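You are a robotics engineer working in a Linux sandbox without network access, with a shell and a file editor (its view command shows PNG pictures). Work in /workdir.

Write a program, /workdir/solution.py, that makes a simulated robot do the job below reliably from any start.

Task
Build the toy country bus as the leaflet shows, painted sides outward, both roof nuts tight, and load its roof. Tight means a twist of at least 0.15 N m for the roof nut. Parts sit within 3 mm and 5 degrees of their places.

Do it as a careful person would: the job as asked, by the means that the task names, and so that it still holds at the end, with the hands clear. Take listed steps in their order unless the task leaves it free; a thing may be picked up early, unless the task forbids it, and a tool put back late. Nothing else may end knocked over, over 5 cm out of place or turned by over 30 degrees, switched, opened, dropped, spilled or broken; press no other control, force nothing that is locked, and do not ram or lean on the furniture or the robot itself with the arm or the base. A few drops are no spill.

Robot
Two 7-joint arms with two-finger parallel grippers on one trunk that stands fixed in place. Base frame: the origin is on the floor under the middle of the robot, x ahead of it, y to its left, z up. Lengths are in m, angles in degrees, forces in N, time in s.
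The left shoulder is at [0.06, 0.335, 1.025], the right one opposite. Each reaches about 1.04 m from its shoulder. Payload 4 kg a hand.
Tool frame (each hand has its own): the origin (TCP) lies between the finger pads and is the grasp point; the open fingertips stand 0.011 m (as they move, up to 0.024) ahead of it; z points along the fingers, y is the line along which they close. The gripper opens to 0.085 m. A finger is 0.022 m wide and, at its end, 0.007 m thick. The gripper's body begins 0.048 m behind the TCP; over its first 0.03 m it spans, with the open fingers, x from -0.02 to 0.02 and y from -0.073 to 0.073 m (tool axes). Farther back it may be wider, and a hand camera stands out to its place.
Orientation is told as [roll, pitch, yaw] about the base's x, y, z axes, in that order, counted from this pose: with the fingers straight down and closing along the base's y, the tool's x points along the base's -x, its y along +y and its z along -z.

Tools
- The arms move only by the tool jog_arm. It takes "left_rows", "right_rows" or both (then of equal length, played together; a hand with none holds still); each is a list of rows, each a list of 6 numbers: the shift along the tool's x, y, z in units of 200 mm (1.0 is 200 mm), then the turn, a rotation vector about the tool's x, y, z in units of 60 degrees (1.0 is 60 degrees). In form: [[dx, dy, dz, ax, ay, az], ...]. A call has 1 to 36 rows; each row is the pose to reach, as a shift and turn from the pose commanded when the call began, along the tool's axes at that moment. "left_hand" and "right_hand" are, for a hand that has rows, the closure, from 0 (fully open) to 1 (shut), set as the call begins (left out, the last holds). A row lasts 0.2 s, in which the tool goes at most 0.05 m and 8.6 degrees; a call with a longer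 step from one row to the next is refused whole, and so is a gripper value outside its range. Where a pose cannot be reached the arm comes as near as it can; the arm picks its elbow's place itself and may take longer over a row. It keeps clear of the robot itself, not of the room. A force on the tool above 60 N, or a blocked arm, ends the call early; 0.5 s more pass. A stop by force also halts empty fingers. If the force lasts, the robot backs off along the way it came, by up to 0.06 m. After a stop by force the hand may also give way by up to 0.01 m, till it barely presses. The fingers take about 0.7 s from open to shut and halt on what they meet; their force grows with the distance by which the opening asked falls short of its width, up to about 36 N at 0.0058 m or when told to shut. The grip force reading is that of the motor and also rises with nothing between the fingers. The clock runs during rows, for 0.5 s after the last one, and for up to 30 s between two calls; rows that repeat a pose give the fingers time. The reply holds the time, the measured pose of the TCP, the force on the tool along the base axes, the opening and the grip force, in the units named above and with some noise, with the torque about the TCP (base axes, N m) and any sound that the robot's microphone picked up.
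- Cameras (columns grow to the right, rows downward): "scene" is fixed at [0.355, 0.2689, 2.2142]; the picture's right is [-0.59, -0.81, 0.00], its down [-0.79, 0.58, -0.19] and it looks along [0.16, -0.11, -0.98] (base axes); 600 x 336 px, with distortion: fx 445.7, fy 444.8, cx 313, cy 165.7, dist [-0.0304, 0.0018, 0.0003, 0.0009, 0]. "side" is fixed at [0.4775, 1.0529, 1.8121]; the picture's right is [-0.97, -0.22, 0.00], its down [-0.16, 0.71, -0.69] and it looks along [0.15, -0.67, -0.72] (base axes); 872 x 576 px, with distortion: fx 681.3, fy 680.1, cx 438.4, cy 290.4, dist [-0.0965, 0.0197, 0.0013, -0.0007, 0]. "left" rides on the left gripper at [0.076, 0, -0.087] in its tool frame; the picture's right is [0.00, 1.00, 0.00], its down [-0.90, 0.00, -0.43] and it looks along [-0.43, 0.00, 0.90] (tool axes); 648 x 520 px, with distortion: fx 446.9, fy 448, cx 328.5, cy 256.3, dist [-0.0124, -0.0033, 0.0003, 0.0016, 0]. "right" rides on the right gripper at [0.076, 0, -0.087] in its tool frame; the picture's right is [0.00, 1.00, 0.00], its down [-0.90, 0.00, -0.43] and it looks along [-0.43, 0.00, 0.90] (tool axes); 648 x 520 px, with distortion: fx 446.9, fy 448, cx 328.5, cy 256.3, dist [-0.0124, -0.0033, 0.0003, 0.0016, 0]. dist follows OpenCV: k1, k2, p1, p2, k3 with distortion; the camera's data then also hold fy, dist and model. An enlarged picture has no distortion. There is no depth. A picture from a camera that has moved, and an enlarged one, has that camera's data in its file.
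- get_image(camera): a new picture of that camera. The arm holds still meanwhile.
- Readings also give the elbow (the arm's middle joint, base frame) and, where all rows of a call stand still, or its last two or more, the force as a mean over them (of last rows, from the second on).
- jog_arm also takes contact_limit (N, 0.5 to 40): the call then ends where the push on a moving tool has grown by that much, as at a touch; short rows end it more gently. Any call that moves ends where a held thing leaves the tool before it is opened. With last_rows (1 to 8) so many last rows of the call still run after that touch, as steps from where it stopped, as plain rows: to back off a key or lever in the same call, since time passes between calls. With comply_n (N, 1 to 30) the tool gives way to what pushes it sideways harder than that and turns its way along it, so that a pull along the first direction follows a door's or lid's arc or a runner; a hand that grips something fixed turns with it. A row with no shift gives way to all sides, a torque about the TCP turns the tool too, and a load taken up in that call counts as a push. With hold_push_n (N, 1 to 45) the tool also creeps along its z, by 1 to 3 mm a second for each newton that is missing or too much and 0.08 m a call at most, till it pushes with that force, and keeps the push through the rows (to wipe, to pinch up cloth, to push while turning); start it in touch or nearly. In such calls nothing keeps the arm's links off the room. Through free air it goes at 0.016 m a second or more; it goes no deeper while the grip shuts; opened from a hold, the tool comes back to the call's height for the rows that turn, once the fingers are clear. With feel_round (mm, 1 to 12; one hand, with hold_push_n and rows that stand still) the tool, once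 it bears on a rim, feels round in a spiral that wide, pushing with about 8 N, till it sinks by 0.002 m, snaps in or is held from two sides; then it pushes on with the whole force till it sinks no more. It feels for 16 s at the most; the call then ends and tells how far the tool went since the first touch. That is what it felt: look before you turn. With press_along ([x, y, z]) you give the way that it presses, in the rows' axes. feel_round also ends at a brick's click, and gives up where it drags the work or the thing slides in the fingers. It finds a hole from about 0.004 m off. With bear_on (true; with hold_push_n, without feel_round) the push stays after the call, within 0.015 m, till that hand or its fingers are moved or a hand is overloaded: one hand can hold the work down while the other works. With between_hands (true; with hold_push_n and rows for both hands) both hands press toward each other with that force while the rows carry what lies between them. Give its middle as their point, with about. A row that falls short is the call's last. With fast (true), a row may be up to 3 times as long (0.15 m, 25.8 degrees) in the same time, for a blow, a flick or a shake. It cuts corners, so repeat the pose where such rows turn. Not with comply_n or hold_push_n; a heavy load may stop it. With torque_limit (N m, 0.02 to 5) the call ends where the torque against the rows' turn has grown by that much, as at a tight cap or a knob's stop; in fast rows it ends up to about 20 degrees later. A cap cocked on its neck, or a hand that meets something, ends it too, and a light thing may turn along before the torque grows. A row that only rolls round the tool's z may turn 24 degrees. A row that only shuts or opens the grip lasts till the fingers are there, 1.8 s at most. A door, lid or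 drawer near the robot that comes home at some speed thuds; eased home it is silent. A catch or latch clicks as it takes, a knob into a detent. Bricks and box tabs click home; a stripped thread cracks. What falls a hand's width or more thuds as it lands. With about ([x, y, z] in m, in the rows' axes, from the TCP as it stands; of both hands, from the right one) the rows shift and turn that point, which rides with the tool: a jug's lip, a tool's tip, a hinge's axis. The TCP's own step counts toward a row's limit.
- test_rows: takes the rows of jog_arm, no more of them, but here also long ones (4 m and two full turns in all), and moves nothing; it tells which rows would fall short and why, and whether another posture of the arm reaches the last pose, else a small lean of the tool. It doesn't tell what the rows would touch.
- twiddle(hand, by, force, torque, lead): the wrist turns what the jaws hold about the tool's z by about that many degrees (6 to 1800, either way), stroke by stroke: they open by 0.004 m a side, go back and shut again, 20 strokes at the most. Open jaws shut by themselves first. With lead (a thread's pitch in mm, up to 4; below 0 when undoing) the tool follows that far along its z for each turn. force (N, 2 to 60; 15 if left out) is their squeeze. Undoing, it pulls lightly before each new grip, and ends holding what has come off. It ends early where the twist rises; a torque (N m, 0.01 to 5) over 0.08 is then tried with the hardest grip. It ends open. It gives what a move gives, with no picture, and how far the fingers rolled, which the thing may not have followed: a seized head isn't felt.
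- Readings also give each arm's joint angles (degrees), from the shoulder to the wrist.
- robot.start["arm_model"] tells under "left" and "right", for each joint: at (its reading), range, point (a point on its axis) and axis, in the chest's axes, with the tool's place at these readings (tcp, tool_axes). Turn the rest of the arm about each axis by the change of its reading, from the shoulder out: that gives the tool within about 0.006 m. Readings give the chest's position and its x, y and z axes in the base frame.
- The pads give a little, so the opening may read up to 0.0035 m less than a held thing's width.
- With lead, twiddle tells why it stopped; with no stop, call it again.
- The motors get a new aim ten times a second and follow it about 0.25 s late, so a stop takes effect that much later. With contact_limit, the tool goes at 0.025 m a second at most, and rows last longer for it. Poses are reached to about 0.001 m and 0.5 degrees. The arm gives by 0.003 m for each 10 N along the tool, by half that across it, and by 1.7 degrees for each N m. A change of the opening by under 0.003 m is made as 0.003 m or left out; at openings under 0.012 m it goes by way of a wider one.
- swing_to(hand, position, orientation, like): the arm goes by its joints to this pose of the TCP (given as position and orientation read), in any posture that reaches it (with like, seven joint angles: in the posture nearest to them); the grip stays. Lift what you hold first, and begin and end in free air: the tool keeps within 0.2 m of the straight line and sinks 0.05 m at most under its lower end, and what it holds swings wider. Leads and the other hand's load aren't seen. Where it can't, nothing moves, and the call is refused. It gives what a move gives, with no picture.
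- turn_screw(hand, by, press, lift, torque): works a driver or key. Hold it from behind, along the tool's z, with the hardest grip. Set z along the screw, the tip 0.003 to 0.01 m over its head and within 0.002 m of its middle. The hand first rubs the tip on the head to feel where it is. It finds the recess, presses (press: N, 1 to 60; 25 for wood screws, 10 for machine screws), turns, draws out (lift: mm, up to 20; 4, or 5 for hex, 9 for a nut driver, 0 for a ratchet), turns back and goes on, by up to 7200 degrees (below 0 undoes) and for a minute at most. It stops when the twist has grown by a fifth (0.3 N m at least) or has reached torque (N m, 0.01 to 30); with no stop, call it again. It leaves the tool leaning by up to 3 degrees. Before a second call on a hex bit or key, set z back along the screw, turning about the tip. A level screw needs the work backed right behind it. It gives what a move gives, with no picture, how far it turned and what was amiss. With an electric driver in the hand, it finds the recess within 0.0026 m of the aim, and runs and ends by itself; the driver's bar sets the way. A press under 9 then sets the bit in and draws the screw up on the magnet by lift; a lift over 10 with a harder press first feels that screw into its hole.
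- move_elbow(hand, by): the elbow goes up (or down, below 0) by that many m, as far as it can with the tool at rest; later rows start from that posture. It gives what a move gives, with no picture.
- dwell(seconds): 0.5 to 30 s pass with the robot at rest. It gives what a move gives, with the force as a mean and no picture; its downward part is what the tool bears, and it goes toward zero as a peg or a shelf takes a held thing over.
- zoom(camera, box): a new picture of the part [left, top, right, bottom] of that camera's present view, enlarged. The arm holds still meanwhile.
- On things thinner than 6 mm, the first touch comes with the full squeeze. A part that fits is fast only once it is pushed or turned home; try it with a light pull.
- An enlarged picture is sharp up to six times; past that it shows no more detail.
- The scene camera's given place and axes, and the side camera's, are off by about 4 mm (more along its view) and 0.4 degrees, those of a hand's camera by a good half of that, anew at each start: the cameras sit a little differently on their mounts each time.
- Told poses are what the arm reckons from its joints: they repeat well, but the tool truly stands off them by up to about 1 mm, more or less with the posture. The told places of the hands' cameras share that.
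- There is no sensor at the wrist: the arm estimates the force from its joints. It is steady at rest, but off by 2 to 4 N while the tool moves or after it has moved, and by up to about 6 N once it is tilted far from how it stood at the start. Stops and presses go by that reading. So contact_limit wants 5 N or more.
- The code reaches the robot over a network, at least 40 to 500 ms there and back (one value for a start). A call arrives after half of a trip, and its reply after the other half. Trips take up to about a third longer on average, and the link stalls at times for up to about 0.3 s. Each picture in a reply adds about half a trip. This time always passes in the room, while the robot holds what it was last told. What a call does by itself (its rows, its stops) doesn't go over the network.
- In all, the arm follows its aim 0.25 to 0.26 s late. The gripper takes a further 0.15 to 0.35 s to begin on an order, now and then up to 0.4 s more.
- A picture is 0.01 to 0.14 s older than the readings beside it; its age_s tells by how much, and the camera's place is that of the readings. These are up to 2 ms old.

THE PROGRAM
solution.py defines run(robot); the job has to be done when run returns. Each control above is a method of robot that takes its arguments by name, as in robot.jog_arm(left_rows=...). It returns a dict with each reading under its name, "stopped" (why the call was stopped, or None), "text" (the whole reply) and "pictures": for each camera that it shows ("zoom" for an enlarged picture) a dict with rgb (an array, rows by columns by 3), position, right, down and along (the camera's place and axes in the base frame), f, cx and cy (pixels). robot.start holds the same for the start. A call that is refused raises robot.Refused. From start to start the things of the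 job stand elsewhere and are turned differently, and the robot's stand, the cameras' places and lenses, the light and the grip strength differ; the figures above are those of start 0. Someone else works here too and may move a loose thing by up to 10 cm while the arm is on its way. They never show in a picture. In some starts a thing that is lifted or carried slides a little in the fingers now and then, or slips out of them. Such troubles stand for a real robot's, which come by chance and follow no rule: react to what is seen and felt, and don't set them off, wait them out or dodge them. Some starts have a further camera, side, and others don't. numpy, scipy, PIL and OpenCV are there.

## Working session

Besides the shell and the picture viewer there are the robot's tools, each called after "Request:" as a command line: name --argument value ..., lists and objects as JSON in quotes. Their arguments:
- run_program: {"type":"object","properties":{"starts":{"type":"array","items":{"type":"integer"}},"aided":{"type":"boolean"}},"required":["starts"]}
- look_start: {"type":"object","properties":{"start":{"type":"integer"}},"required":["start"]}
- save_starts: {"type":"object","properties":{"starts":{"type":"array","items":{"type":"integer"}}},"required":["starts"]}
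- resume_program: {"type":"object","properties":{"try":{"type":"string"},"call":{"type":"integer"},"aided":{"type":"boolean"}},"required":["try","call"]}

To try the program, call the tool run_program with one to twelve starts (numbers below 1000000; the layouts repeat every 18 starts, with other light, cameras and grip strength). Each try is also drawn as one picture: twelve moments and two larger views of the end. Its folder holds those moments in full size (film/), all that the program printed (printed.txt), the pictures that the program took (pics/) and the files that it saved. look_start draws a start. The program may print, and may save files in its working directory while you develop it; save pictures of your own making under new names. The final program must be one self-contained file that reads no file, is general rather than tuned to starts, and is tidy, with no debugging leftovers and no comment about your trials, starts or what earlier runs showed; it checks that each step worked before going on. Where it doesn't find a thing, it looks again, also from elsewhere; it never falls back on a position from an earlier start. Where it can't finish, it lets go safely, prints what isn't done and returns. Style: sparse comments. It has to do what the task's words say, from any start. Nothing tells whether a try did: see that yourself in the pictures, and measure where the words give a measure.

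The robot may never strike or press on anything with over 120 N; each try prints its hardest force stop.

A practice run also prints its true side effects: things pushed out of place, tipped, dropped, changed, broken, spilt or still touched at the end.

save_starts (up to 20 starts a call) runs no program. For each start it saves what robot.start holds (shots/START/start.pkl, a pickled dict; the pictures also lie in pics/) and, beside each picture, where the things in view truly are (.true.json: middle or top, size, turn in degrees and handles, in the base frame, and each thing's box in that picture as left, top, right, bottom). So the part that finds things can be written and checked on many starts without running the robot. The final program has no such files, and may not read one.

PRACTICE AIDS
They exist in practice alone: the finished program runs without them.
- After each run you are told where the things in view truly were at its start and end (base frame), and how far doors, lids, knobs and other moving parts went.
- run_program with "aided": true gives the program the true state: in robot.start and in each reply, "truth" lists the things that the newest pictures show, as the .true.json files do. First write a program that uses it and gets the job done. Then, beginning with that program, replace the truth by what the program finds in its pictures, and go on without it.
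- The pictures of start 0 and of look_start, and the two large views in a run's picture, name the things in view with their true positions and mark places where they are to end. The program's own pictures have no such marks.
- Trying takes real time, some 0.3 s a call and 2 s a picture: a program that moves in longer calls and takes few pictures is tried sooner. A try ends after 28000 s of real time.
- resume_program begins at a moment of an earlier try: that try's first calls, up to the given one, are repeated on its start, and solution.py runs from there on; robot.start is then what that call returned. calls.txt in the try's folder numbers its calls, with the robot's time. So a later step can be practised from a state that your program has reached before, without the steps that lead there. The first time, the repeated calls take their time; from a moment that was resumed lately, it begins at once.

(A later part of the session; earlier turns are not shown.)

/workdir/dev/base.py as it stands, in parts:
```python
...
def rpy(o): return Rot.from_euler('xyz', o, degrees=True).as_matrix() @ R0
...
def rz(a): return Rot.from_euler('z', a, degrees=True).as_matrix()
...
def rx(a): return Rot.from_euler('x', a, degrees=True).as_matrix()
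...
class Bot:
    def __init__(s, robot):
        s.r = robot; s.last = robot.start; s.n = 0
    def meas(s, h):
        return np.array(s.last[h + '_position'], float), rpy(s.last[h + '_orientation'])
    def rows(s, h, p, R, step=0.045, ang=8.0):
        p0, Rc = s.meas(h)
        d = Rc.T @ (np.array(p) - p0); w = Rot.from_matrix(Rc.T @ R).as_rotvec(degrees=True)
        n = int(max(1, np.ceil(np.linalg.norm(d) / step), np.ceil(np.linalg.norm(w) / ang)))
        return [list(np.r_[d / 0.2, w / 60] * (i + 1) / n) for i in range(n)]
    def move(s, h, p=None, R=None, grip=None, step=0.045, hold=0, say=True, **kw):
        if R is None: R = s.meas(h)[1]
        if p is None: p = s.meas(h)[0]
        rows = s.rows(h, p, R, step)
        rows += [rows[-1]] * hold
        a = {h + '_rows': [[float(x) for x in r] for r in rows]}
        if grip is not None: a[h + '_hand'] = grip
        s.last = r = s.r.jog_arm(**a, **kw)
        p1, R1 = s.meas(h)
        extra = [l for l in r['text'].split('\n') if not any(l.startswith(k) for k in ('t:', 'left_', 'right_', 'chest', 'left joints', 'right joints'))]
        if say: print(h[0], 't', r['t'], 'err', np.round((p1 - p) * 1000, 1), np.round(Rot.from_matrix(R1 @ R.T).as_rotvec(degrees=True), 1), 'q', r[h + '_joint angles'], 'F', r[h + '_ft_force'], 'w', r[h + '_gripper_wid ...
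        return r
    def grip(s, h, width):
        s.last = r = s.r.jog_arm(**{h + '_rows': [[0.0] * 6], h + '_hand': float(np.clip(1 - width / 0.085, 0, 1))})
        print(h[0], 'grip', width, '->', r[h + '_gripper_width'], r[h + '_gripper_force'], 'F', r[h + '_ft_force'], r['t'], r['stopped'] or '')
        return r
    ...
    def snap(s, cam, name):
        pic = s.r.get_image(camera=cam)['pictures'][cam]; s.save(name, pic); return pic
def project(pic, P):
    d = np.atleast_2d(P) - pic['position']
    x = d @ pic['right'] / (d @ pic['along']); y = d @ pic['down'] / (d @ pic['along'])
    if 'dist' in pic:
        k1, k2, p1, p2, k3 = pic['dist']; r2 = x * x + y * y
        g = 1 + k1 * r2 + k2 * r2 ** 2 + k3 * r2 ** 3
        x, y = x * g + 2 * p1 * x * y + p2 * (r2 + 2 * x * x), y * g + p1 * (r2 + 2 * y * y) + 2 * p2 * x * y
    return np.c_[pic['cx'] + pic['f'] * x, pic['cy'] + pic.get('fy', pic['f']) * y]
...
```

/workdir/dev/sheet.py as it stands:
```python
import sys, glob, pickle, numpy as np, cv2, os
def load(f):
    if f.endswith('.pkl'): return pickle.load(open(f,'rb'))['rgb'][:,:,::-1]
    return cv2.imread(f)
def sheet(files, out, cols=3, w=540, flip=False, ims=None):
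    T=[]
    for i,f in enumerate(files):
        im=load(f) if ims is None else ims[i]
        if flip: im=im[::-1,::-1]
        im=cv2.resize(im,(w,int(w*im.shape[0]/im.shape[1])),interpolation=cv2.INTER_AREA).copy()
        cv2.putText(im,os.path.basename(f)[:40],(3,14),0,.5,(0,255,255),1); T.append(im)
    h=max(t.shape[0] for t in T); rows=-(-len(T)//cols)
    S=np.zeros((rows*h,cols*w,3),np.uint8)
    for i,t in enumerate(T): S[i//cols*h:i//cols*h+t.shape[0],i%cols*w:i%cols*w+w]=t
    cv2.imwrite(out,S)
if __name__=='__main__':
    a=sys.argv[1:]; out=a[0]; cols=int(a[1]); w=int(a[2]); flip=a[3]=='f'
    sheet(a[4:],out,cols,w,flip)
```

View /workdir/v/a.png

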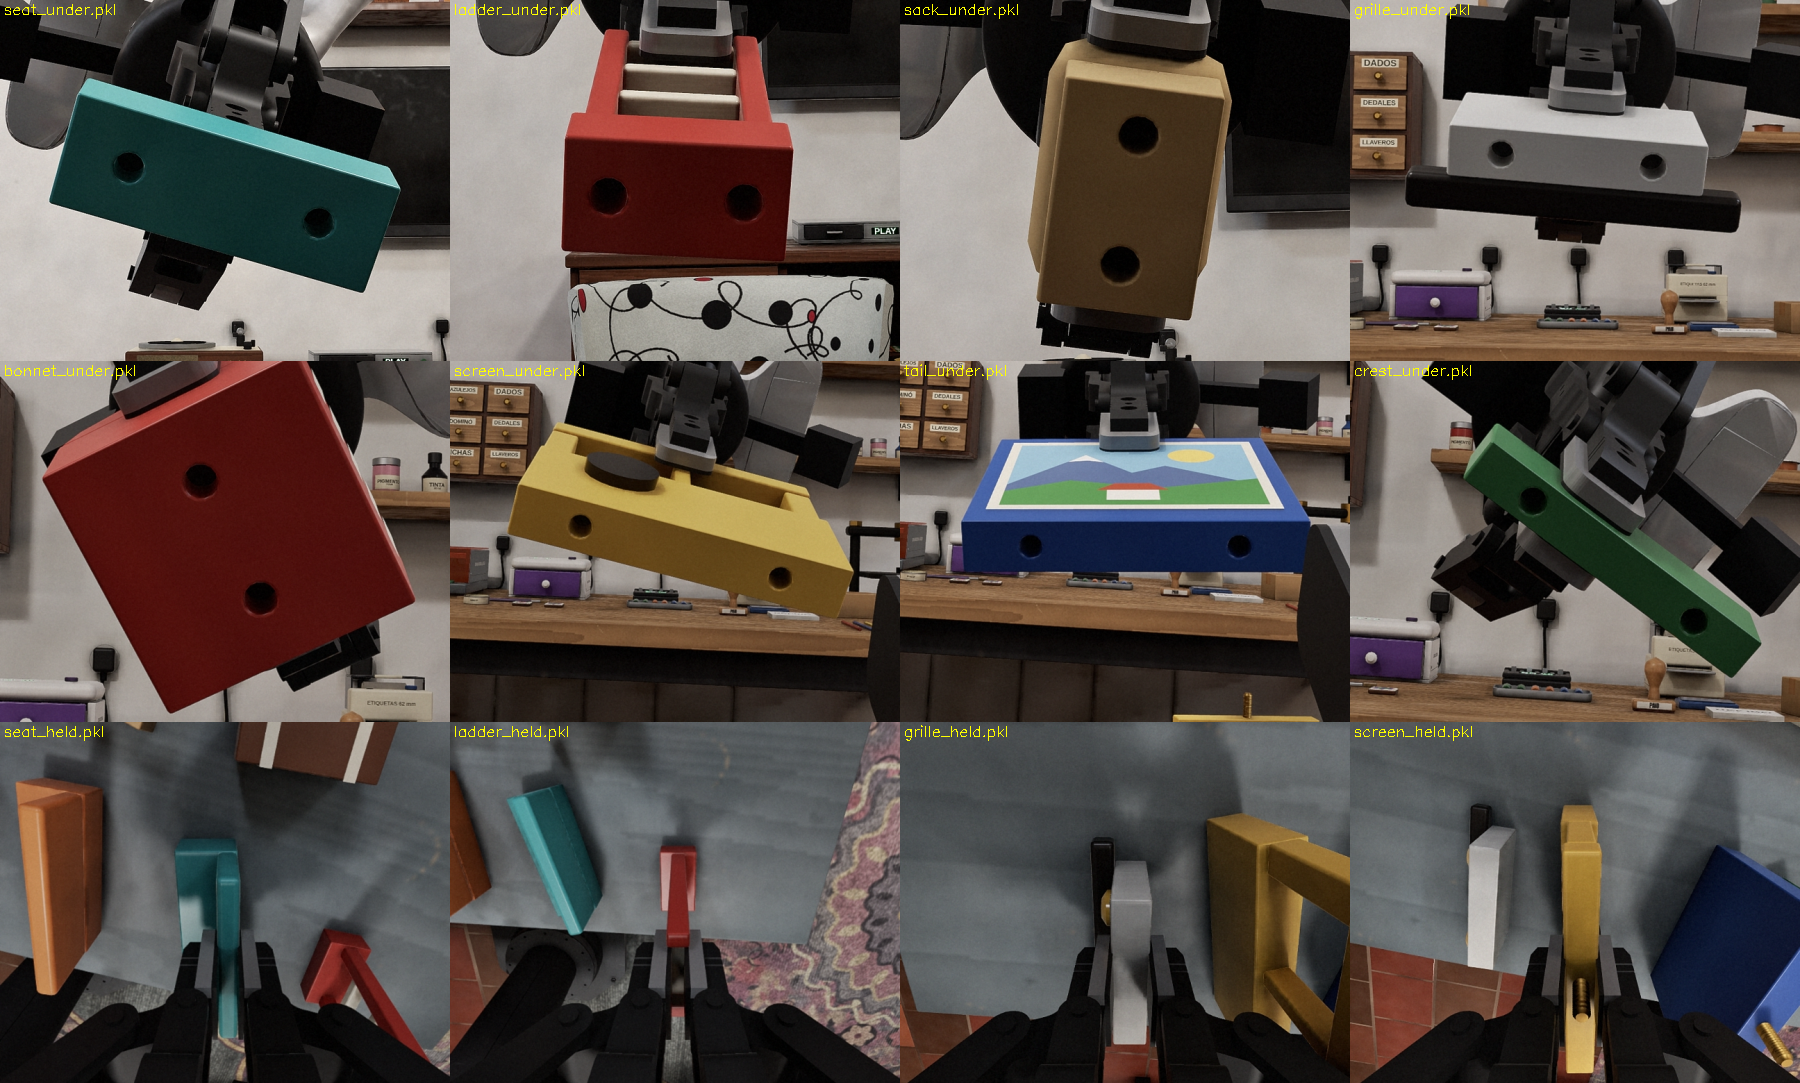

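```bash
cd /workdir && cat > dev/ortho.py <<'EOF'
import sys, pickle, numpy as np, cv2
sys.path.insert(0,'/workdir/dev')
from base import *
from sheet import sheet
s=500
ims=[]
for k in range(18):
    st=pickle.load(open(f'/workdir/shots/{k}/start.pkl','rb')); p=st['pictures']['scene']
    Y,X=np.meshgrid(np.arange(0.7,-0.55,-1/s),np.arange(1.2,0.42,-1/s))
    uv=project(p,np.stack([X,Y,X*0+0.745],-1).reshape(-1,3)).reshape(X.shape+(2,)).astype(np.float32)
    o=cv2.remap(p['rgb'],uv[...,0],uv[...,1],cv2.INTER_CUBIC)[:,:,::-1].copy()
    for y in (0.335,-0.335):
        cv2.circle(o,(int((0.7-y)*s),int((1.2-0.06)*s)),int(0.72*s),(0,255,0),1)
    for x in (0.5,0.6): o[int((1.2-x)*s),::6]=(255,255,0)
    ims.append(o)
    print(k,list(st['pictures']),st['left_position'],st['left_orientation'],st['right_position'],st['right_orientation'],st['chest position'], st['pictures']['left']['f'],st['pictures']['left']['rgb'].shape)
sheet([str(k) for k in range(18)],'/workdir/v/a.png',4,490,ims=ims)
EOF
python3 dev/ortho.py
```

```text
0 ['scene', 'right', 'left', 'side'] [0.4345, 0.1513, 1.0898] [0.0, 0.0, 0.0] [0.4712, -0.2708, 1.0437] [0.1, -0.1, -0.1] [0.0001, -0.0001, 1.0247] 446.9 (520, 648, 3)
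1 ['scene', 'right', 'left', 'side'] [0.4984, 0.216, 1.0119] [0.0, 0.0, 0.0] [0.4885, -0.2376, 1.0325] [0.0, 0.0, 0.0] [-0.0001, -0.0, 1.0248] 446.9 (520, 648, 3)
2 ['scene', 'right', 'left', 'side'] [0.5213, 0.1542, 1.0257] [0.0, -0.1, 0.0] [0.3008, -0.5804, 1.073] [-0.1, 0.0, 0.0] [0.0, 0.0, 1.0247] 446.9 (520, 648, 3)
3 ['scene', 'right', 'left', 'side'] [0.5137, 0.1774, 1.0151] [0.0, 0.0, 0.0] [0.4313, -0.1603, 1.1117] [0.0, 0.0, 0.0] [0.0001, -0.0001, 1.025] 446.9 (520, 648, 3)
4 ['scene', 'right', 'left', 'side'] [0.4904, 0.2346, 1.0353] [0.0, -0.1, 0.0] [0.5038, -0.2039, 1.0417] [0.0, 0.0, 0.0] [0.0001, -0.0001, 1.0248] 446.9 (520, 648, 3)
5 ['scene', 'right', 'left', 'side'] [0.5128, 0.1798, 1.025] [0.0, 0.0, 0.0] [0.49, -0.2355, 1.0213] [0.0, -0.1, -0.1] [-0.0001, 0.0001, 1.0249] 446.9 (520, 648, 3)
6 ['scene', 'right', 'left', 'side'] [0.4177, 0.1924, 1.1076] [0.0, -0.1, 0.0] [0.4094, -0.21, 1.1092] [0.0, -0.1, -0.1] [-0.0001, -0.0001, 1.0249] 446.9 (520, 648, 3)
7 ['scene', 'right', 'left', 'side'] [0.493, 0.2298, 1.0148] [0.0, -0.1, 0.0] [0.4008, -0.2258, 1.1063] [0.0, -0.1, 0.0] [-0.0001, -0.0001, 1.0247] 446.9 (520, 648, 3)
8 ['scene', 'right', 'left', 'side'] [0.4388, 0.1393, 1.0533] [0.1, 0.1, 0.0] [0.4792, -0.2565, 1.0434] [0.0, 0.0, -0.1] [-0.0001, -0.0001, 1.0248] 446.9 (520, 648, 3)
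9 ['scene', 'right', 'left', 'side'] [0.4425, 0.1242, 1.04] [0.0, 0.0, -0.1] [0.4098, -0.2081, 1.0809] [0.1, 0.0, 0.0] [0.0, -0.0001, 1.0248] 446.9 (520, 648, 3)
10 ['scene', 'right', 'left', 'side'] [0.4337, 0.1519, 1.0809] [-0.1, 0.0, 0.0] [0.4185, -0.1913, 1.0774] [0.0, 0.0, -0.1] [-0.0, -0.0, 1.0246] 446.9 (520, 648, 3)
11 ['scene', 'right', 'left', 'side'] [0.4322, 0.157, 1.102] [-0.1, 0.0, 0.0] [0.4987, -0.2154, 1.0077] [0.1, 0.0, 0.0] [0.0, 0.0, 1.0247] 446.9 (520, 648, 3)
12 ['scene', 'right', 'left', 'side'] [0.4432, 0.1222, 1.049] [0.1, 0.0, -0.1] [0.5007, -0.212, 1.0463] [0.0, -0.1, -0.1] [-0.0001, 0.0001, 1.0248] 446.9 (520, 648, 3)
13 ['scene', 'right', 'left', 'side'] [0.4414, 0.129, 1.0402] [0.0, 0.0, 0.0] [0.4636, -0.2833, 1.0272] [0.0, 0.0, 0.0] [-0.0, -0.0, 1.0247] 446.9 (520, 648, 3)
14 ['scene', 'right', 'left', 'side'] [0.511, 0.1857, 1.0232] [0.0, -0.1, 0.0] [0.4686, -0.2756, 1.0817] [0.0, -0.1, 0.0] [-0.0001, 0.0001, 1.0248] 446.9 (520, 648, 3)
15 ['scene', 'right', 'left', 'side'] [0.4365, 0.1458, 1.0967] [0.0, -0.1, 0.0] [0.4343, -0.1503, 1.0944] [0.0, 0.0, 0.0] [-0.0002, 0.0001, 1.0246] 446.9 (520, 648, 3)
16 ['scene', 'right', 'left', 'side'] [0.4985, 0.216, 1.0591] [0.0, 0.0, 0.0] [0.4204, -0.1857, 1.104] [0.0, 0.0, 0.0] [0.0, 0.0, 1.0247] 446.9 (520, 648, 3)
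17 ['scene', 'right', 'left', 'side'] [0.4287, 0.167, 1.0558] [0.0, 0.0, 0.0] [0.4707, -0.272, 1.051] [0.0, 0.0, 0.0] [-0.0001, -0.0, 1.0249] 446.9 (520, 648, 3)
```

View /workdir/v/a.png

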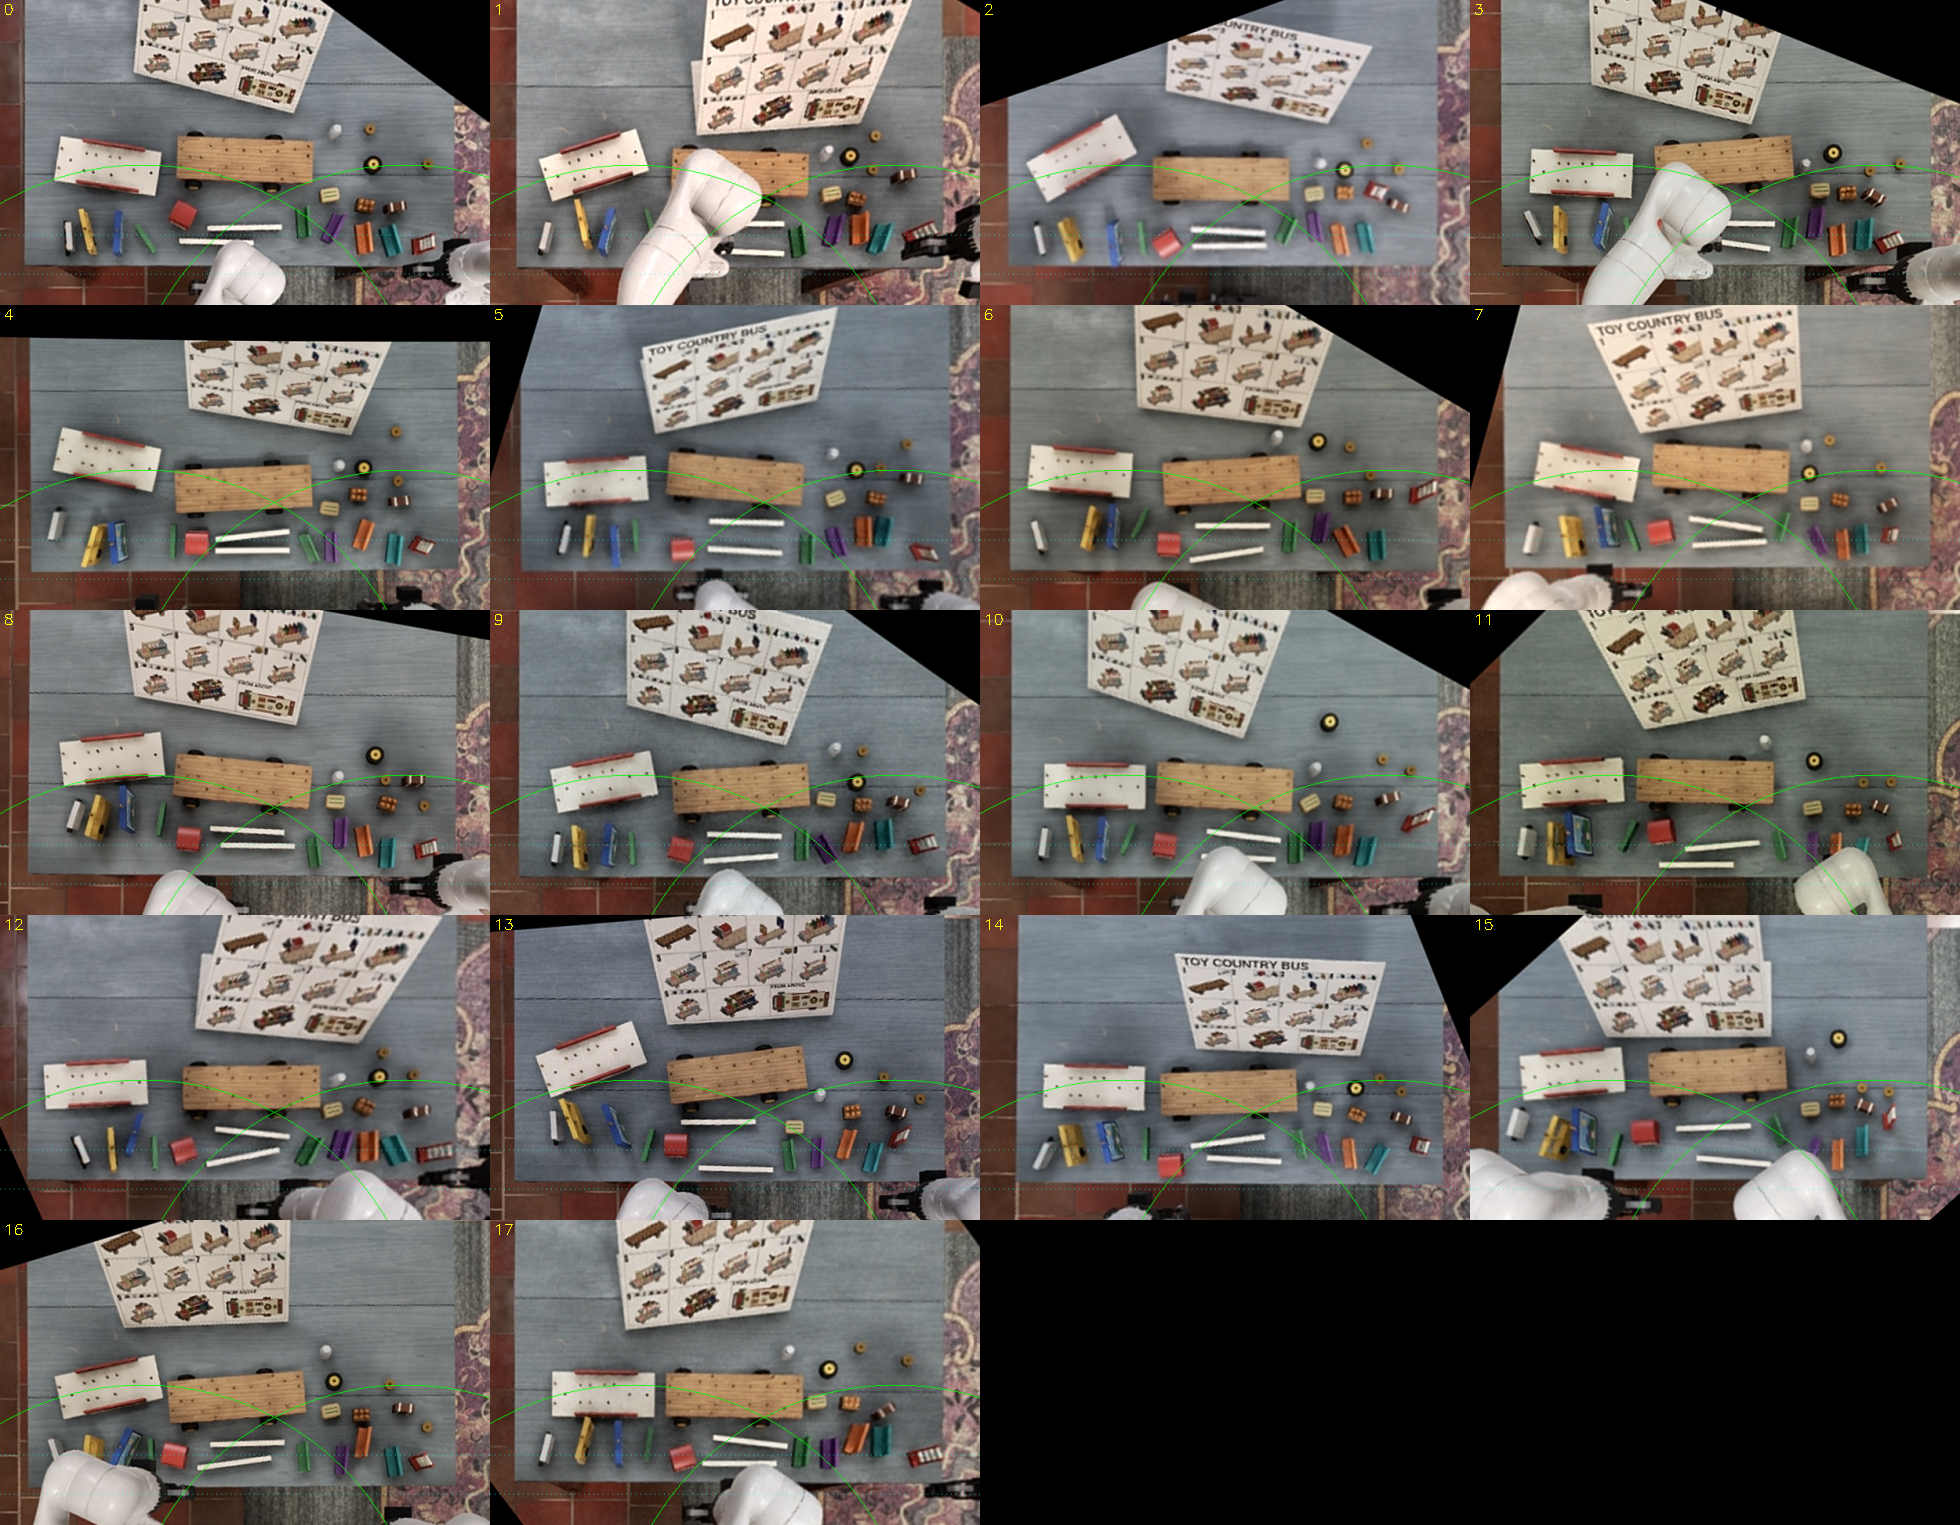

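```bash
cd /workdir/dev && cat > e5.py <<'EOF'
def run(robot):
    t0 = time.time()
    b = Bot(robot)
    T = {}
    for t in robot.start['truth']: T.setdefault(t['name'], t)
    def servo(h, p, R, n=3):
        for i in range(n): b.move(h, p, R, hold=1)
    h = 'right'
    b.move('left', [0.45, 0.35, 1.0], rpy([0, 0, 90]), say=False)
    b.move('right', [0.5, -0.25, 1.0], rpy([0, 0, -90]), say=False)
    t = T['purple bus seat']; c = np.array(t['centre']); c[2] = 0.74
    G = rx(-25) @ rpy([0, 0, 270]); g = np.array([0.009, 0, 0.036]) - G[:, 2] * 0.024
    print(G)
    R = rz(t['yaw']) @ G; p = c + rz(t['yaw']) @ g
    up = np.array([p[0], p[1], 0.93])
    b.move(h, up, R, grip=1 - 0.025 / 0.085, say=False); b.move(h, p + [0, 0, 0.03], R, say=False); servo(h, p, R)
    b.grip(h, 0); b.snap(h, 'held')
    b.move(h, up, R, say=False)
    Rb = rz(-92.36); cb = np.array([0.777, 0.073, 0.790])
    for dx, dy in [(0, 0), (1.2, 0), (0, 1.2), (-1.2, 0), (0, -1.2), (2.4, 0), (0, 2.4), (0, 0)]:
        print('--- offset', dx, dy)
        R = Rb @ G; p = cb + Rb @ (g + [0.0385 + dx / 1000, dy / 1000, 0])
        if dx == 0 and dy == 0: b.move(h, p + [0, 0, 0.06], R)
        servo(h, p + [0, 0, 0.014], R, 2)
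        if dx == 0 and dy == 0: b.snap(h, 'hover')
        b.move(h, p - [0, 0, 0.001], R, step=0.002, contact_limit=8)
        r = robot.dwell(seconds=0.5); print('F', r[h + '_ft_force'], r[h + '_moment']); b.last = r
        b.move(h, b.meas(h)[0] - [0, 0, 0.005], R, step=0.002, hold=2)
        b.move(h, b.meas(h)[0] + [0, 0, 0.008], R, step=0.002, hold=2)
        b.move(h, p + [0, 0, 0.02], R, step=0.004)
    b.move(h, p - [0, 0, 0.003], R, step=0.002, contact_limit=15)
    b.grip(h, 0.02); b.move(h, p + [0, 0, 0.05], R); b.snap(h, 'placed')
    print('--- drag')
    G = rx(-25) @ rpy([0, 0, 270]); g = np.array([-0.0245, -0.022, 0.0055]) - G[:, 2] * 0.0215
    R = Rb @ G; p = cb + Rb @ g
    b.move(h, p + [0, 0, 0.09], R, grip=1 - 0.06 / 0.085); servo(h, p + [0, 0, 0.015], R, 1); b.move(h, p, R, step=0.003, contact_limit=8)
    b.grip(h, 0); b.snap(h, 'pinch')
    b.move(h, p + [0, -0.015, 0], R, step=0.005, hold=2)
    b.move(h, p + [0, 0, 0], R, step=0.005, hold=2)
    b.move(h, p + [-0.012, 0, 0], R, step=0.004, hold=2)
    b.move(h, p + [-0.024, 0, 0], R, step=0.004, hold=2); b.snap(h, 'pinch2')
    b.move(h, p + [-0.024, 0, 0], rz(4) @ R, step=0.004, hold=2)
    b.grip(h, 0.06); b.move(h, p + [-0.024, 0, 0.08], R)
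    print('real', time.time() - t0)
EOF
cat base.py e5.py > ../solution.py
```

```text
(no output)
```

Request:
run_program --starts '[0]' --aided true

```text
start 0: the program crashed; ended at 20 s after 15 calls; force stops 0; side effects: bus seat purple is still touched; picture: runs/007_start0/film.png
truly, at the start (base frame, m): bus chassis middle [0.777, 0.073, 0.769], turned -92.0 degrees; radiator grille middle [0.589, 0.514, 0.761], turned -86.0 degrees; bus bonnet middle [0.646, 0.225, 0.76], turned -118.0 degrees; windscreen frame middle [0.598, 0.46, 0.792], turned -77.0 degrees; bus tailboard middle [0.593, 0.385, 0.792], turned -94.0 degrees; green bus seat middle [0.627, -0.077, 0.765], turned -86.0 degrees; orange bus seat middle [0.586, -0.228, 0.765], turned -84.0 degrees; purple bus seat middle [0.614, -0.153, 0.765], turned -116.0 degrees; teal bus seat middle [0.581, -0.297, 0.765], turned -73.0 degrees; bus side board middle [0.578, 0.141, 0.751], turned -91.0 degrees; bus side board middle [0.614, 0.07, 0.751], turned -89.0 degrees; bus roof middle [0.772, 0.416, 0.751], turned -99.0 degrees; roof crest middle [0.586, 0.32, 0.751], turned -56.0 degrees; bus ladder middle [0.569, -0.371, 0.792], turned -86.0 degrees; toy coffee sack middle [0.696, -0.144, 0.755], turned -81.0 degrees; toy orange load middle [0.671, -0.236, 0.754], turned -100.0 degrees
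truly, at the end (base frame, m): bus chassis middle [0.777, 0.073, 0.769], turned -92.0 degrees; radiator grille middle [0.589, 0.514, 0.761], turned -86.0 degrees; bus bonnet middle [0.646, 0.225, 0.76], turned -118.0 degrees; windscreen frame middle [0.598, 0.46, 0.792], turned -77.0 degrees; bus tailboard middle [0.593, 0.385, 0.792], turned -94.0 degrees; green bus seat middle [0.627, -0.077, 0.765], turned -86.0 degrees; orange bus seat middle [0.586, -0.228, 0.765], turned -84.0 degrees; purple bus seat middle [0.633, -0.128, 0.891], turned -113.0 degrees; teal bus seat middle [0.581, -0.297, 0.765], turned -73.0 degrees; bus side board middle [0.578, 0.141, 0.751], turned -91.0 degrees; bus side board middle [0.614, 0.07, 0.751], turned -89.0 degrees; bus roof middle [0.772, 0.416, 0.751], turned -99.0 degrees; roof crest middle [0.586, 0.32, 0.751], turned -56.0 degrees; bus ladder middle [0.569, -0.371, 0.792], turned -86.0 degrees; toy coffee sack middle [0.696, -0.144, 0.755], turned -81.0 degrees; toy orange load middle [0.671, -0.236, 0.754], turned -100.0 degrees
[[ 2.22044605e-16  1.00000000e+00  0.00000000e+00]
 [ 9.06307787e-01 -2.01240755e-16 -4.22618262e-01]
 [-4.22618262e-01  9.38401050e-17 -9.06307787e-01]]
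r t 11.9 err [-1.  -0.2  0. ] [-0.2 -0.1  0.2] q [4.4, 68.5, -15.2, 42.0, -0.9, 90.1, -38.2] F [0.2, 0.5, -0.9] w 0.0248 0.3  
r t 12.9 err [ 0.9 -0.2 -0.6] [0.2 0.2 0.3] q [4.3, 69.2, -15.3, 40.7, -1.1, 91.1, -38.0] F [1.8, -0.3, 0.2] w 0.0248 0.1  
r t 13.9 err [-0.8 -0.5  0.3] [-0.1 -0.2 -0.3] q [4.2, 68.3, -15.2, 42.4, -1.1, 89.8, -38.5] F [2.2, 0.2, -0.2] w 0.0248 0.1  
r grip 0 -> 0.0081 35.9 F [2.2, 0.2, -0.3] 15.4 
--- offset 0 0
r t 18.0 err [-148.7 -169.4   18.5] [ -0.1  -0.1 -20.9] q [9.7, 71.8, -16.3, 9.8, -0.6, 118.4, -41.0] F [1.2, -0.2, -1.0] w 0.0081 36.3  ['right hand out of reach, approached as far as the arm can: row 1 (row 1: joint 6 at its end (1 is at the shoulder); short by 0.015 m and 1.0 degrees)']
r t 18.8 err [-147.8 -167.8   63.9] [  0.4  -0.3 -21. ] q [9.5, 71.5, -16.4, 10.8, -0.7, 117.5, -40.9] F [2.3, 0.1, -0.8] w 0.0081 36.1  ['right hand out of reach, approached as far as the arm can: row 1 (row 1: joint 6 at its end (1 is at the shoulder); short by 0.036 m and 3.0 degrees)']
r t 19.7 err [-146.8 -164.9   62.5] [  0.1  -0.7 -20.5] q [10.1, 71.8, -16.2, 10.0, -0.4, 117.6, -40.6] F [1.8, 0.2, -1.7] w 0.0081 35.3  ['right hand out of reach, approached as far as the arm can: row 1 (row 1: joint 6 at its end (1 is at the shoulder); short by 0.036 m and 3.0 degrees)']
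Traceback (most recent call last):
  File "solution.py", line 88, in run
    b.move(h, p - [0, 0, 0.001], R, step=0.002, contact_limit=8)
    ~~~~~~^^^^^^^^^^^^^^^^^^^^^^^^^^^^^^^^^^^^^^^^^^^^^^^^^^^^^^
  File "solution.py", line 33, in move
    s.last = r = s.r.jog_arm(**a, **kw)
                 ~~~~~~~~~~~^^^^^^^^^^^
Refused: the rows must be a list of 1 to 36 entries
```

```bash
cd /workdir && R=$(ls -d runs/* | tail -1); sed 's/ q \[[^]]*\]//; s/\[.stops so far.*//; s/the commanded pose is now.*//' $R/printed.txt | cut -c1-190; python3 dev/sheet.py v/a.png 3 540 n $R/{held,hover,placed,pinch,pinch2}.pkl
```

```text
[[ 2.22044605e-16  1.00000000e+00  0.00000000e+00]
 [ 9.06307787e-01 -2.01240755e-16 -4.22618262e-01]
 [-4.22618262e-01  9.38401050e-17 -9.06307787e-01]]
r t 11.9 err [-1.  -0.2  0. ] [-0.2 -0.1  0.2] F [0.2, 0.5, -0.9] w 0.0248 0.3  
r t 12.9 err [ 0.9 -0.2 -0.6] [0.2 0.2 0.3] F [1.8, -0.3, 0.2] w 0.0248 0.1  
r t 13.9 err [-0.8 -0.5  0.3] [-0.1 -0.2 -0.3] F [2.2, 0.2, -0.2] w 0.0248 0.1  
r grip 0 -> 0.0081 35.9 F [2.2, 0.2, -0.3] 15.4 
--- offset 0 0
r t 18.0 err [-148.7 -169.4   18.5] [ -0.1  -0.1 -20.9] F [1.2, -0.2, -1.0] w 0.0081 36.3  ['right hand out of reach, approached as far as the arm can: row 1 (row 1: joint 6 at its end (1 is
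r t 18.8 err [-147.8 -167.8   63.9] [  0.4  -0.3 -21. ] F [2.3, 0.1, -0.8] w 0.0081 36.1  ['right hand out of reach, approached as far as the arm can: row 1 (row 1: joint 6 at its end (1 is 
r t 19.7 err [-146.8 -164.9   62.5] [  0.1  -0.7 -20.5] F [1.8, 0.2, -1.7] w 0.0081 35.3  ['right hand out of reach, approached as far as the arm can: row 1 (row 1: joint 6 at its end (1 is 
Traceback (most recent call last):
  File "solution.py", line 88, in run
    b.move(h, p - [0, 0, 0.001], R, step=0.002, contact_limit=8)
    ~~~~~~^^^^^^^^^^^^^^^^^^^^^^^^^^^^^^^^^^^^^^^^^^^^^^^^^^^^^^
  File "solution.py", line 33, in move
    s.last = r = s.r.jog_arm(**a, **kw)
                 ~~~~~~~~~~~^^^^^^^^^^^
Refused: the rows must be a list of 1 to 36 entriesTraceback (most recent call last):
  File "/workdir/dev/sheet.py", line 18, in <module>
    sheet(a[4:],out,cols,w,flip)
    ~~~~~^^^^^^^^^^^^^^^^^^^^^^^
  File "/workdir/dev/sheet.py", line 8, in sheet
    im=load(f) if ims is None else ims[i]
       ~~~~^^^
  File "/workdir/dev/sheet.py", line 3, in load
    if f.endswith('.pkl'): return pickle.load(open(f,'rb'))['rgb'][:,:,::-1]
                                              ~~~~^^^^^^^^
FileNotFoundError: [Errno 2] No such file or directory: 'runs/007_start0/placed.pkl'
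```

```bash
cd /workdir/dev && cat > e6.py <<'EOF'
def run(robot):
    b = Bot(robot); h = 'right'
    b.move('right', [0.5, -0.25, 1.0], rpy([0, 0, -90]), say=False)
    for R, p in [(rpy([0, 0, 180]), np.array([0.62, -0.1, 0.9])), (rpy([0, 25, 180]), np.array([0.75, 0.0, 0.9]))]:
        b.move(h, p + [0, 0, 0.03], R); b.move(h, p, R)
        p0, R_0 = b.meas(h)
        def rep(tag, c):
            p1, R1 = b.meas(h)
            print(tag, 't', b.last['t'], 'cmd', np.round(c * 1000, 1), 'got', np.round(R_0.T @ (p1 - p0) * 1000, 1), np.round(Rot.from_matrix(R_0.T @ R1).as_rotvec(degrees=True), 1), b.last[h + '_ft_force'])
        c = np.zeros(3)
        for i in range(3):
            b.last = robot.dwell(seconds=0.5); rep('dwell', c)
        for i in range(2):
            b.last = robot.jog_arm(right_rows=[[0.0] * 6]); rep('zero ', c)
        for d, n in [([1, 0, 0], 1), ([1, 0, 0], 1), ([-1, 0, 0], 1), ([0, 0.5, 0], 1), ([0, 0.5, 0], 1), ([0, -1, 0], 1), ([0, 0, 1], 1), ([1, 0, 0], 8), ([-1, 0, 0], 8), ([0, 0, 10], 5), ([0, 0, -10], 5), ([0, 0, 10], 20)]:
            d = np.array(d) / 1000; c = c + d
            rows = [[float(x) for x in np.r_[d / 0.2 * ((i + 1) / n if abs(d).max() > 0.005 else 1), 0, 0, 0]] for i in range(n)]
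            b.last = robot.jog_arm(right_rows=rows); rep('step%d' % n, c)
            b.last = robot.dwell(seconds=1.0); rep('   dwell', c)
EOF
cat base.py e6.py > ../solution.py
```

```text
(no output)
```

Request:
run_program --starts '[0]'

```text
start 0: the program ran to its end; ended at 98 s after 63 calls; force stops 0; side effects: none; picture: runs/008_start0/film.png
truly, at the start (base frame, m): bus chassis middle [0.777, 0.073, 0.769], turned -92.0 degrees; radiator grille middle [0.589, 0.514, 0.761], turned -86.0 degrees; bus bonnet middle [0.646, 0.225, 0.76], turned -118.0 degrees; windscreen frame middle [0.598, 0.46, 0.792], turned -77.0 degrees; bus tailboard middle [0.593, 0.385, 0.792], turned -94.0 degrees; green bus seat middle [0.627, -0.077, 0.765], turned -86.0 degrees; orange bus seat middle [0.586, -0.228, 0.765], turned -84.0 degrees; purple bus seat middle [0.614, -0.153, 0.765], turned -116.0 degrees; teal bus seat middle [0.581, -0.297, 0.765], turned -73.0 degrees; bus side board middle [0.578, 0.141, 0.751], turned -91.0 degrees; bus side board middle [0.614, 0.07, 0.751], turned -89.0 degrees; bus roof middle [0.772, 0.416, 0.751], turned -99.0 degrees; roof crest middle [0.586, 0.32, 0.751], turned -56.0 degrees; bus ladder middle [0.569, -0.371, 0.792], turned -86.0 degrees; toy coffee sack middle [0.696, -0.144, 0.755], turned -81.0 degrees; toy orange load middle [0.671, -0.236, 0.754], turned -100.0 degrees
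truly, at the end (base frame, m): bus chassis middle [0.777, 0.073, 0.769], turned -92.0 degrees; radiator grille middle [0.589, 0.514, 0.761], turned -86.0 degrees; bus bonnet middle [0.646, 0.225, 0.76], turned -118.0 degrees; windscreen frame middle [0.598, 0.46, 0.792], turned -77.0 degrees; bus tailboard middle [0.593, 0.385, 0.792], turned -94.0 degrees; green bus seat middle [0.627, -0.077, 0.765], turned -86.0 degrees; orange bus seat middle [0.586, -0.228, 0.765], turned -84.0 degrees; purple bus seat middle [0.614, -0.153, 0.765], turned -116.0 degrees; teal bus seat middle [0.581, -0.297, 0.765], turned -73.0 degrees; bus side board middle [0.578, 0.141, 0.751], turned -91.0 degrees; bus side board middle [0.614, 0.07, 0.751], turned -89.0 degrees; bus roof middle [0.772, 0.416, 0.751], turned -99.0 degrees; roof crest middle [0.586, 0.32, 0.751], turned -56.0 degrees; bus ladder middle [0.569, -0.371, 0.792], turned -86.0 degrees; toy coffee sack middle [0.696, -0.144, 0.755], turned -81.0 degrees; toy orange load middle [0.671, -0.236, 0.754], turned -100.0 degrees
   0.6] [-0.1  0.3  0.3] q [27.0, 54.8, -9.4, 46.1, 23.4, 59.6, -39.2] F [0.7, 0.8, -2.0] w 0.0851 0.1  
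r t 53.8 err [-0.2  1.7  0.3] [ 0.4 -0.  -0.2] q [26.7, 55.9, -10.3, 49.7, 25.6, 55.1, -42.4] F [0.1, 1.0, -1.5] w 0.0851 0.1  
dwell t 54.9 cmd [0. 0. 0.] got [0.  0.2 0.1] [0. 0. 0.] [0.1, 1.1, -1.5]
dwell t 56.0 cmd [0. 0. 0.] got [0.  0.2 0.1] [0. 0. 0.] [0.1, 1.0, -1.5]
dwell t 57.1 cmd [0. 0. 0.] got [0.  0.2 0.1] [0. 0. 0.] [0.0, 1.1, -1.4]
zero  t 58.7 cmd [0. 0. 0.] got [-0.5  0.4  0.9] [0. 0. 0.] [0.1, 1.0, -1.2]
zero  t 59.5 cmd [0. 0. 0.] got [-0.7  0.3  1. ] [0. 0. 0.] [0.1, 1.0, -1.2]
step1 t 60.5 cmd [1. 0. 0.] got [0.2 0.7 0.5] [0. 0. 0.] [1.2, 0.1, -0.8]
   dwell t 62.1 cmd [1. 0. 0.] got [0.1 0.6 0.6] [0. 0. 0.] [1.1, 0.1, -0.7]
step1 t 63.0 cmd [2. 0. 0.] got [1.5 0.1 0.9] [0. 0. 0.] [0.6, 0.4, -0.6]
   dwell t 64.6 cmd [2. 0. 0.] got [1.3 0.2 1. ] [0. 0. 0.] [0.6, 0.3, -0.6]
step1 t 65.4 cmd [1. 0. 0.] got [-0.3  0.6  0.7] [-0.1 -0.1  0. ] [0.8, 0.8, -1.2]
   dwell t 67.0 cmd [1. 0. 0.] got [-0.   0.6  0.5] [0. 0. 0.] [0.9, 0.8, -1.1]
step1 t 67.9 cmd [1.  0.5 0. ] got [-0.   0.5  0.5] [0. 0. 0.] [0.9, 0.8, -1.1]
   dwell t 69.5 cmd [1.  0.5 0. ] got [-0.   0.6  0.5] [0. 0. 0.] [0.8, 0.9, -1.2]
step1 t 70.3 cmd [1. 1. 0.] got [0.9 1.1 1.3] [0. 0. 0.] [0.8, 1.3, -2.8]
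   dwell t 72.0 cmd [1. 1. 0.] got [0.9 1.  1.2] [0. 0. 0.] [0.8, 1.3, -2.8]
step1 t 72.9 cmd [1. 0. 0.] got [-0.3  0.4  0.9] [0. 0. 0.] [0.5, 0.5, -2.8]
   dwell t 74.5 cmd [1. 0. 0.] got [-0.1  0.5  0.8] [0. 0. 0.] [0.5, 0.5, -2.8]
step1 t 75.3 cmd [1. 0. 1.] got [0.6 0.4 2.1] [-0.  -0.1  0. ] [-0.4, 1.0, -1.3]
   dwell t 77.0 cmd [1. 0. 1.] got [0.4 0.2 2. ] [0. 0. 0.] [-0.5, 1.4, -1.3]
step8 t 79.2 cmd [2. 0. 1.] got [1.6 0.9 1.4] [0. 0. 0.] [-0.5, 1.2, -1.2]
   dwell t 80.8 cmd [2. 0. 1.] got [1.6 0.9 1.4] [0. 0. 0.] [-0.4, 1.2, -1.3]
step8 t 83.0 cmd [1. 0. 1.] got [0.5 0.2 2. ] [0. 0. 0.] [0.1, 1.2, -1.0]
   dwell t 84.7 cmd [1. 0. 1.] got [0.5 0.2 2. ] [0. 0. 0.] [0.1, 1.2, -1.1]
step5 t 86.3 cmd [ 1.  0. 11.] got [ 0.4  0.4 11.8] [-0.  -0.1  0. ] [0.5, 0.8, -0.9]
   dwell t 88.0 cmd [ 1.  0. 11.] got [ 0.4  0.3 11.4] [0. 0. 0.] [0.5, 0.7, -1.0]
step5 t 89.6 cmd [1. 0. 1.] got [0.5 0.6 2.3] [0. 0. 0.] [-0.2, 1.1, -1.2]
   dwell t 91.2 cmd [1. 0. 1.] got [0.6 0.8 2.4] [0. 0. 0.] [-0.2, 1.1, -1.1]
step20 t 95.8 cmd [ 1.  0. 11.] got [-0.2 -0.1 12.2] [-0.  -0.1  0. ] [0.7, 0.8, -0.6]
   dwell t 97.5 cmd [ 1.  0. 11.] got [ 0.1 -0.1 11.8] [0. 0. 0.] [0.6, 0.7, -0.6]
```

```bash
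cd /workdir && R=$(ls -d runs/* | tail -1); head -34 $R/printed.txt | cut -c1-150
```

```text
r t 6.1 err [0.2 0.2 0.6] [-0.1  0.3  0.2] q [14.3, 47.5, -18.5, 57.7, 13.8, 77.0, -30.1] F [0.1, 1.6, -0.6] w 0.0851 0.1  
r t 7.1 err [-1.1 -0.2 -0.6] [ 0.1 -0.5 -0.2] q [14.1, 48.0, -18.0, 62.5, 14.2, 71.0, -31.2] F [1.1, -0.4, -1.1] w 0.0851 0.0  
dwell t 8.2 cmd [0. 0. 0.] got [ 0.1 -0.2 -0.2] [0. 0. 0.] [1.2, -0.3, -0.4]
dwell t 9.3 cmd [0. 0. 0.] got [ 0.1 -0.2 -0.2] [0. 0. 0.] [1.2, -0.3, -0.4]
dwell t 10.5 cmd [0. 0. 0.] got [ 0.1 -0.2 -0.2] [0. 0. 0.] [1.2, -0.4, -0.5]
zero  t 11.3 cmd [0. 0. 0.] got [ 0.1 -0.2 -0.2] [0. 0. 0.] [1.2, -0.4, -0.4]
zero  t 12.1 cmd [0. 0. 0.] got [ 0.1 -0.2 -0.2] [0. 0. 0.] [1.2, -0.3, -0.4]
step1 t 12.9 cmd [1. 0. 0.] got [ 1.5 -0.5  0.1] [0. 0. 0.] [0.8, 0.1, -0.6]
   dwell t 14.6 cmd [1. 0. 0.] got [ 1.5 -0.4  0. ] [0. 0. 0.] [0.9, 0.1, -0.6]
step1 t 15.4 cmd [2. 0. 0.] got [ 2.4  0.1 -0.2] [0. 0. 0.] [-0.5, 1.1, -1.0]
   dwell t 17.0 cmd [2. 0. 0.] got [ 2.3  0.1 -0.1] [0. 0. 0.] [-0.5, 1.2, -1.0]
step1 t 17.8 cmd [1. 0. 0.] got [ 1.3 -0.4 -0.1] [0. 0. 0.] [0.1, 0.7, -0.2]
   dwell t 19.4 cmd [1. 0. 0.] got [ 1.4 -0.2 -0.1] [0. 0. 0.] [0.1, 0.7, -0.2]
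step1 t 20.3 cmd [1.  0.5 0. ] got [ 1.4 -0.2 -0.1] [0. 0. 0.] [0.2, 0.7, -0.2]
   dwell t 21.9 cmd [1.  0.5 0. ] got [ 1.4 -0.2 -0.1] [0. 0. 0.] [0.1, 0.8, -0.1]
step1 t 22.8 cmd [1. 1. 0.] got [ 1.6  0.8 -0.5] [-0.   0.1 -0. ] [1.5, -0.1, -1.1]
   dwell t 24.4 cmd [1. 1. 0.] got [1.6 0.8 0. ] [0. 0. 0.] [1.2, 0.6, -1.2]
step1 t 25.2 cmd [1. 0. 0.] got [ 1.1 -0.7 -0.2] [0. 0. 0.] [1.1, 0.5, -1.2]
   dwell t 26.8 cmd [1. 0. 0.] got [ 1.1 -0.5 -0.1] [0. 0. 0.] [1.1, 0.5, -1.1]
step1 t 27.7 cmd [1. 0. 1.] got [ 1.1 -0.3  1.1] [0. 0. 0.] [1.0, 0.9, -0.7]
   dwell t 29.3 cmd [1. 0. 1.] got [ 1.2 -0.3  1. ] [0. 0. 0.] [1.1, 0.9, -0.6]
step8 t 31.6 cmd [2. 0. 1.] got [2.  0.3 0.9] [0. 0. 0.] [1.0, 1.2, 0.1]
   dwell t 33.2 cmd [2. 0. 1.] got [2.  0.3 0.9] [0. 0. 0.] [1.0, 1.2, 0.1]
step8 t 35.4 cmd [1. 0. 1.] got [ 1.1 -0.4  1.2] [0. 0. 0.] [0.9, 0.7, -0.5]
   dwell t 37.0 cmd [1. 0. 1.] got [ 1.1 -0.4  1.2] [0. 0. 0.] [0.9, 0.7, -0.4]
step5 t 38.7 cmd [ 1.  0. 11.] got [ 0.9  0.2 10.7] [0. 0. 0.] [0.6, 0.2, 0.2]
   dwell t 40.5 cmd [ 1.  0. 11.] got [ 0.8  0.  10.5] [0. 0. 0.] [0.7, 0.2, 0.2]
step5 t 42.1 cmd [1. 0. 1.] got [ 0.5 -0.6  0.9] [0. 0. 0.] [0.9, -0.4, -2.8]
   dwell t 43.7 cmd [1. 0. 1.] got [ 0.5 -0.5  1.2] [0. 0. 0.] [0.9, -0.3, -2.7]
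step20 t 48.4 cmd [ 1.  0. 11.] got [ 1.1 -0.5 11.4] [0. 0. 0.] [0.7, 0.1, -1.2]
   dwell t 50.0 cmd [ 1.  0. 11.] got [ 1.1 -0.5 11.4] [0. 0. 0.] [0.7, 0.1, -1.2]
r t 52.2 err [ 0.6 -1.   0.6] [-0.1  0.3  0.3] q [27.0, 54.8, -9.4, 46.1, 23.4, 59.6, -39.2] F [0.7, 0.8, -2.0] w 0.0851 0.1  
r t 53.8 err [-0.2  1.7  0.3] [ 0.4 -0.  -0.2] q [26.7, 55.9, -10.3, 49.7, 25.6, 55.1, -42.4] F [0.1, 1.0, -1.5] w 0.0851 0.1  
dwell t 54.9 cmd [0. 0. 0.] got [0.  0.2 0.1] [0. 0. 0.] [0.1, 1.1, -1.5]
```

```bash
cd /workdir/dev && python3 - <<'EOF'
s=open('base.py').read()
s=s.replace("s.r = robot; s.last = robot.start; s.n = 0","s.r = robot; s.last = robot.start; s.n = 0; s.cmd = {h: s.meas(h) for h in ('left', 'right')}")
s=s.replace("        p0, Rc = s.meas(h)\n","        p0, Rc = s.cmd[h]\n")
s=s.replace("if R is None: R = s.meas(h)[1]","if R is None: R = s.cmd[h][1]").replace("if p is None: p = s.meas(h)[0]","if p is None: p = s.cmd[h][0]")
s=s.replace("        p1, R1 = s.meas(h)\n","        p1, R1 = s.meas(h)\n        s.cmd[h] = (p1, R1) if r['stopped'] or 'out of reach' in r['text'] else (np.array(p, float), R)\n")
open('base.py','w').write(s)
s=open('e5.py').read()
s=s.replace("rx(-25)","rx(25)").replace("for i in range(n): b.move(h, p, R, hold=1)","b.move(h, p, R, hold=2, step=0.01)")
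s=s.replace("b.move(h, b.meas(h)[0] - [0, 0, 0.005]","b.move(h, b.cmd[h][0] - [0, 0, 0.005]").replace("b.move(h, b.meas(h)[0] + [0, 0, 0.008]","b.move(h, b.cmd[h][0] + [0, 0, 0.008]")
open('e5.py','w').write(s)
EOF
cat base.py e5.py > ../solution.py
```

```text
(no output)
```

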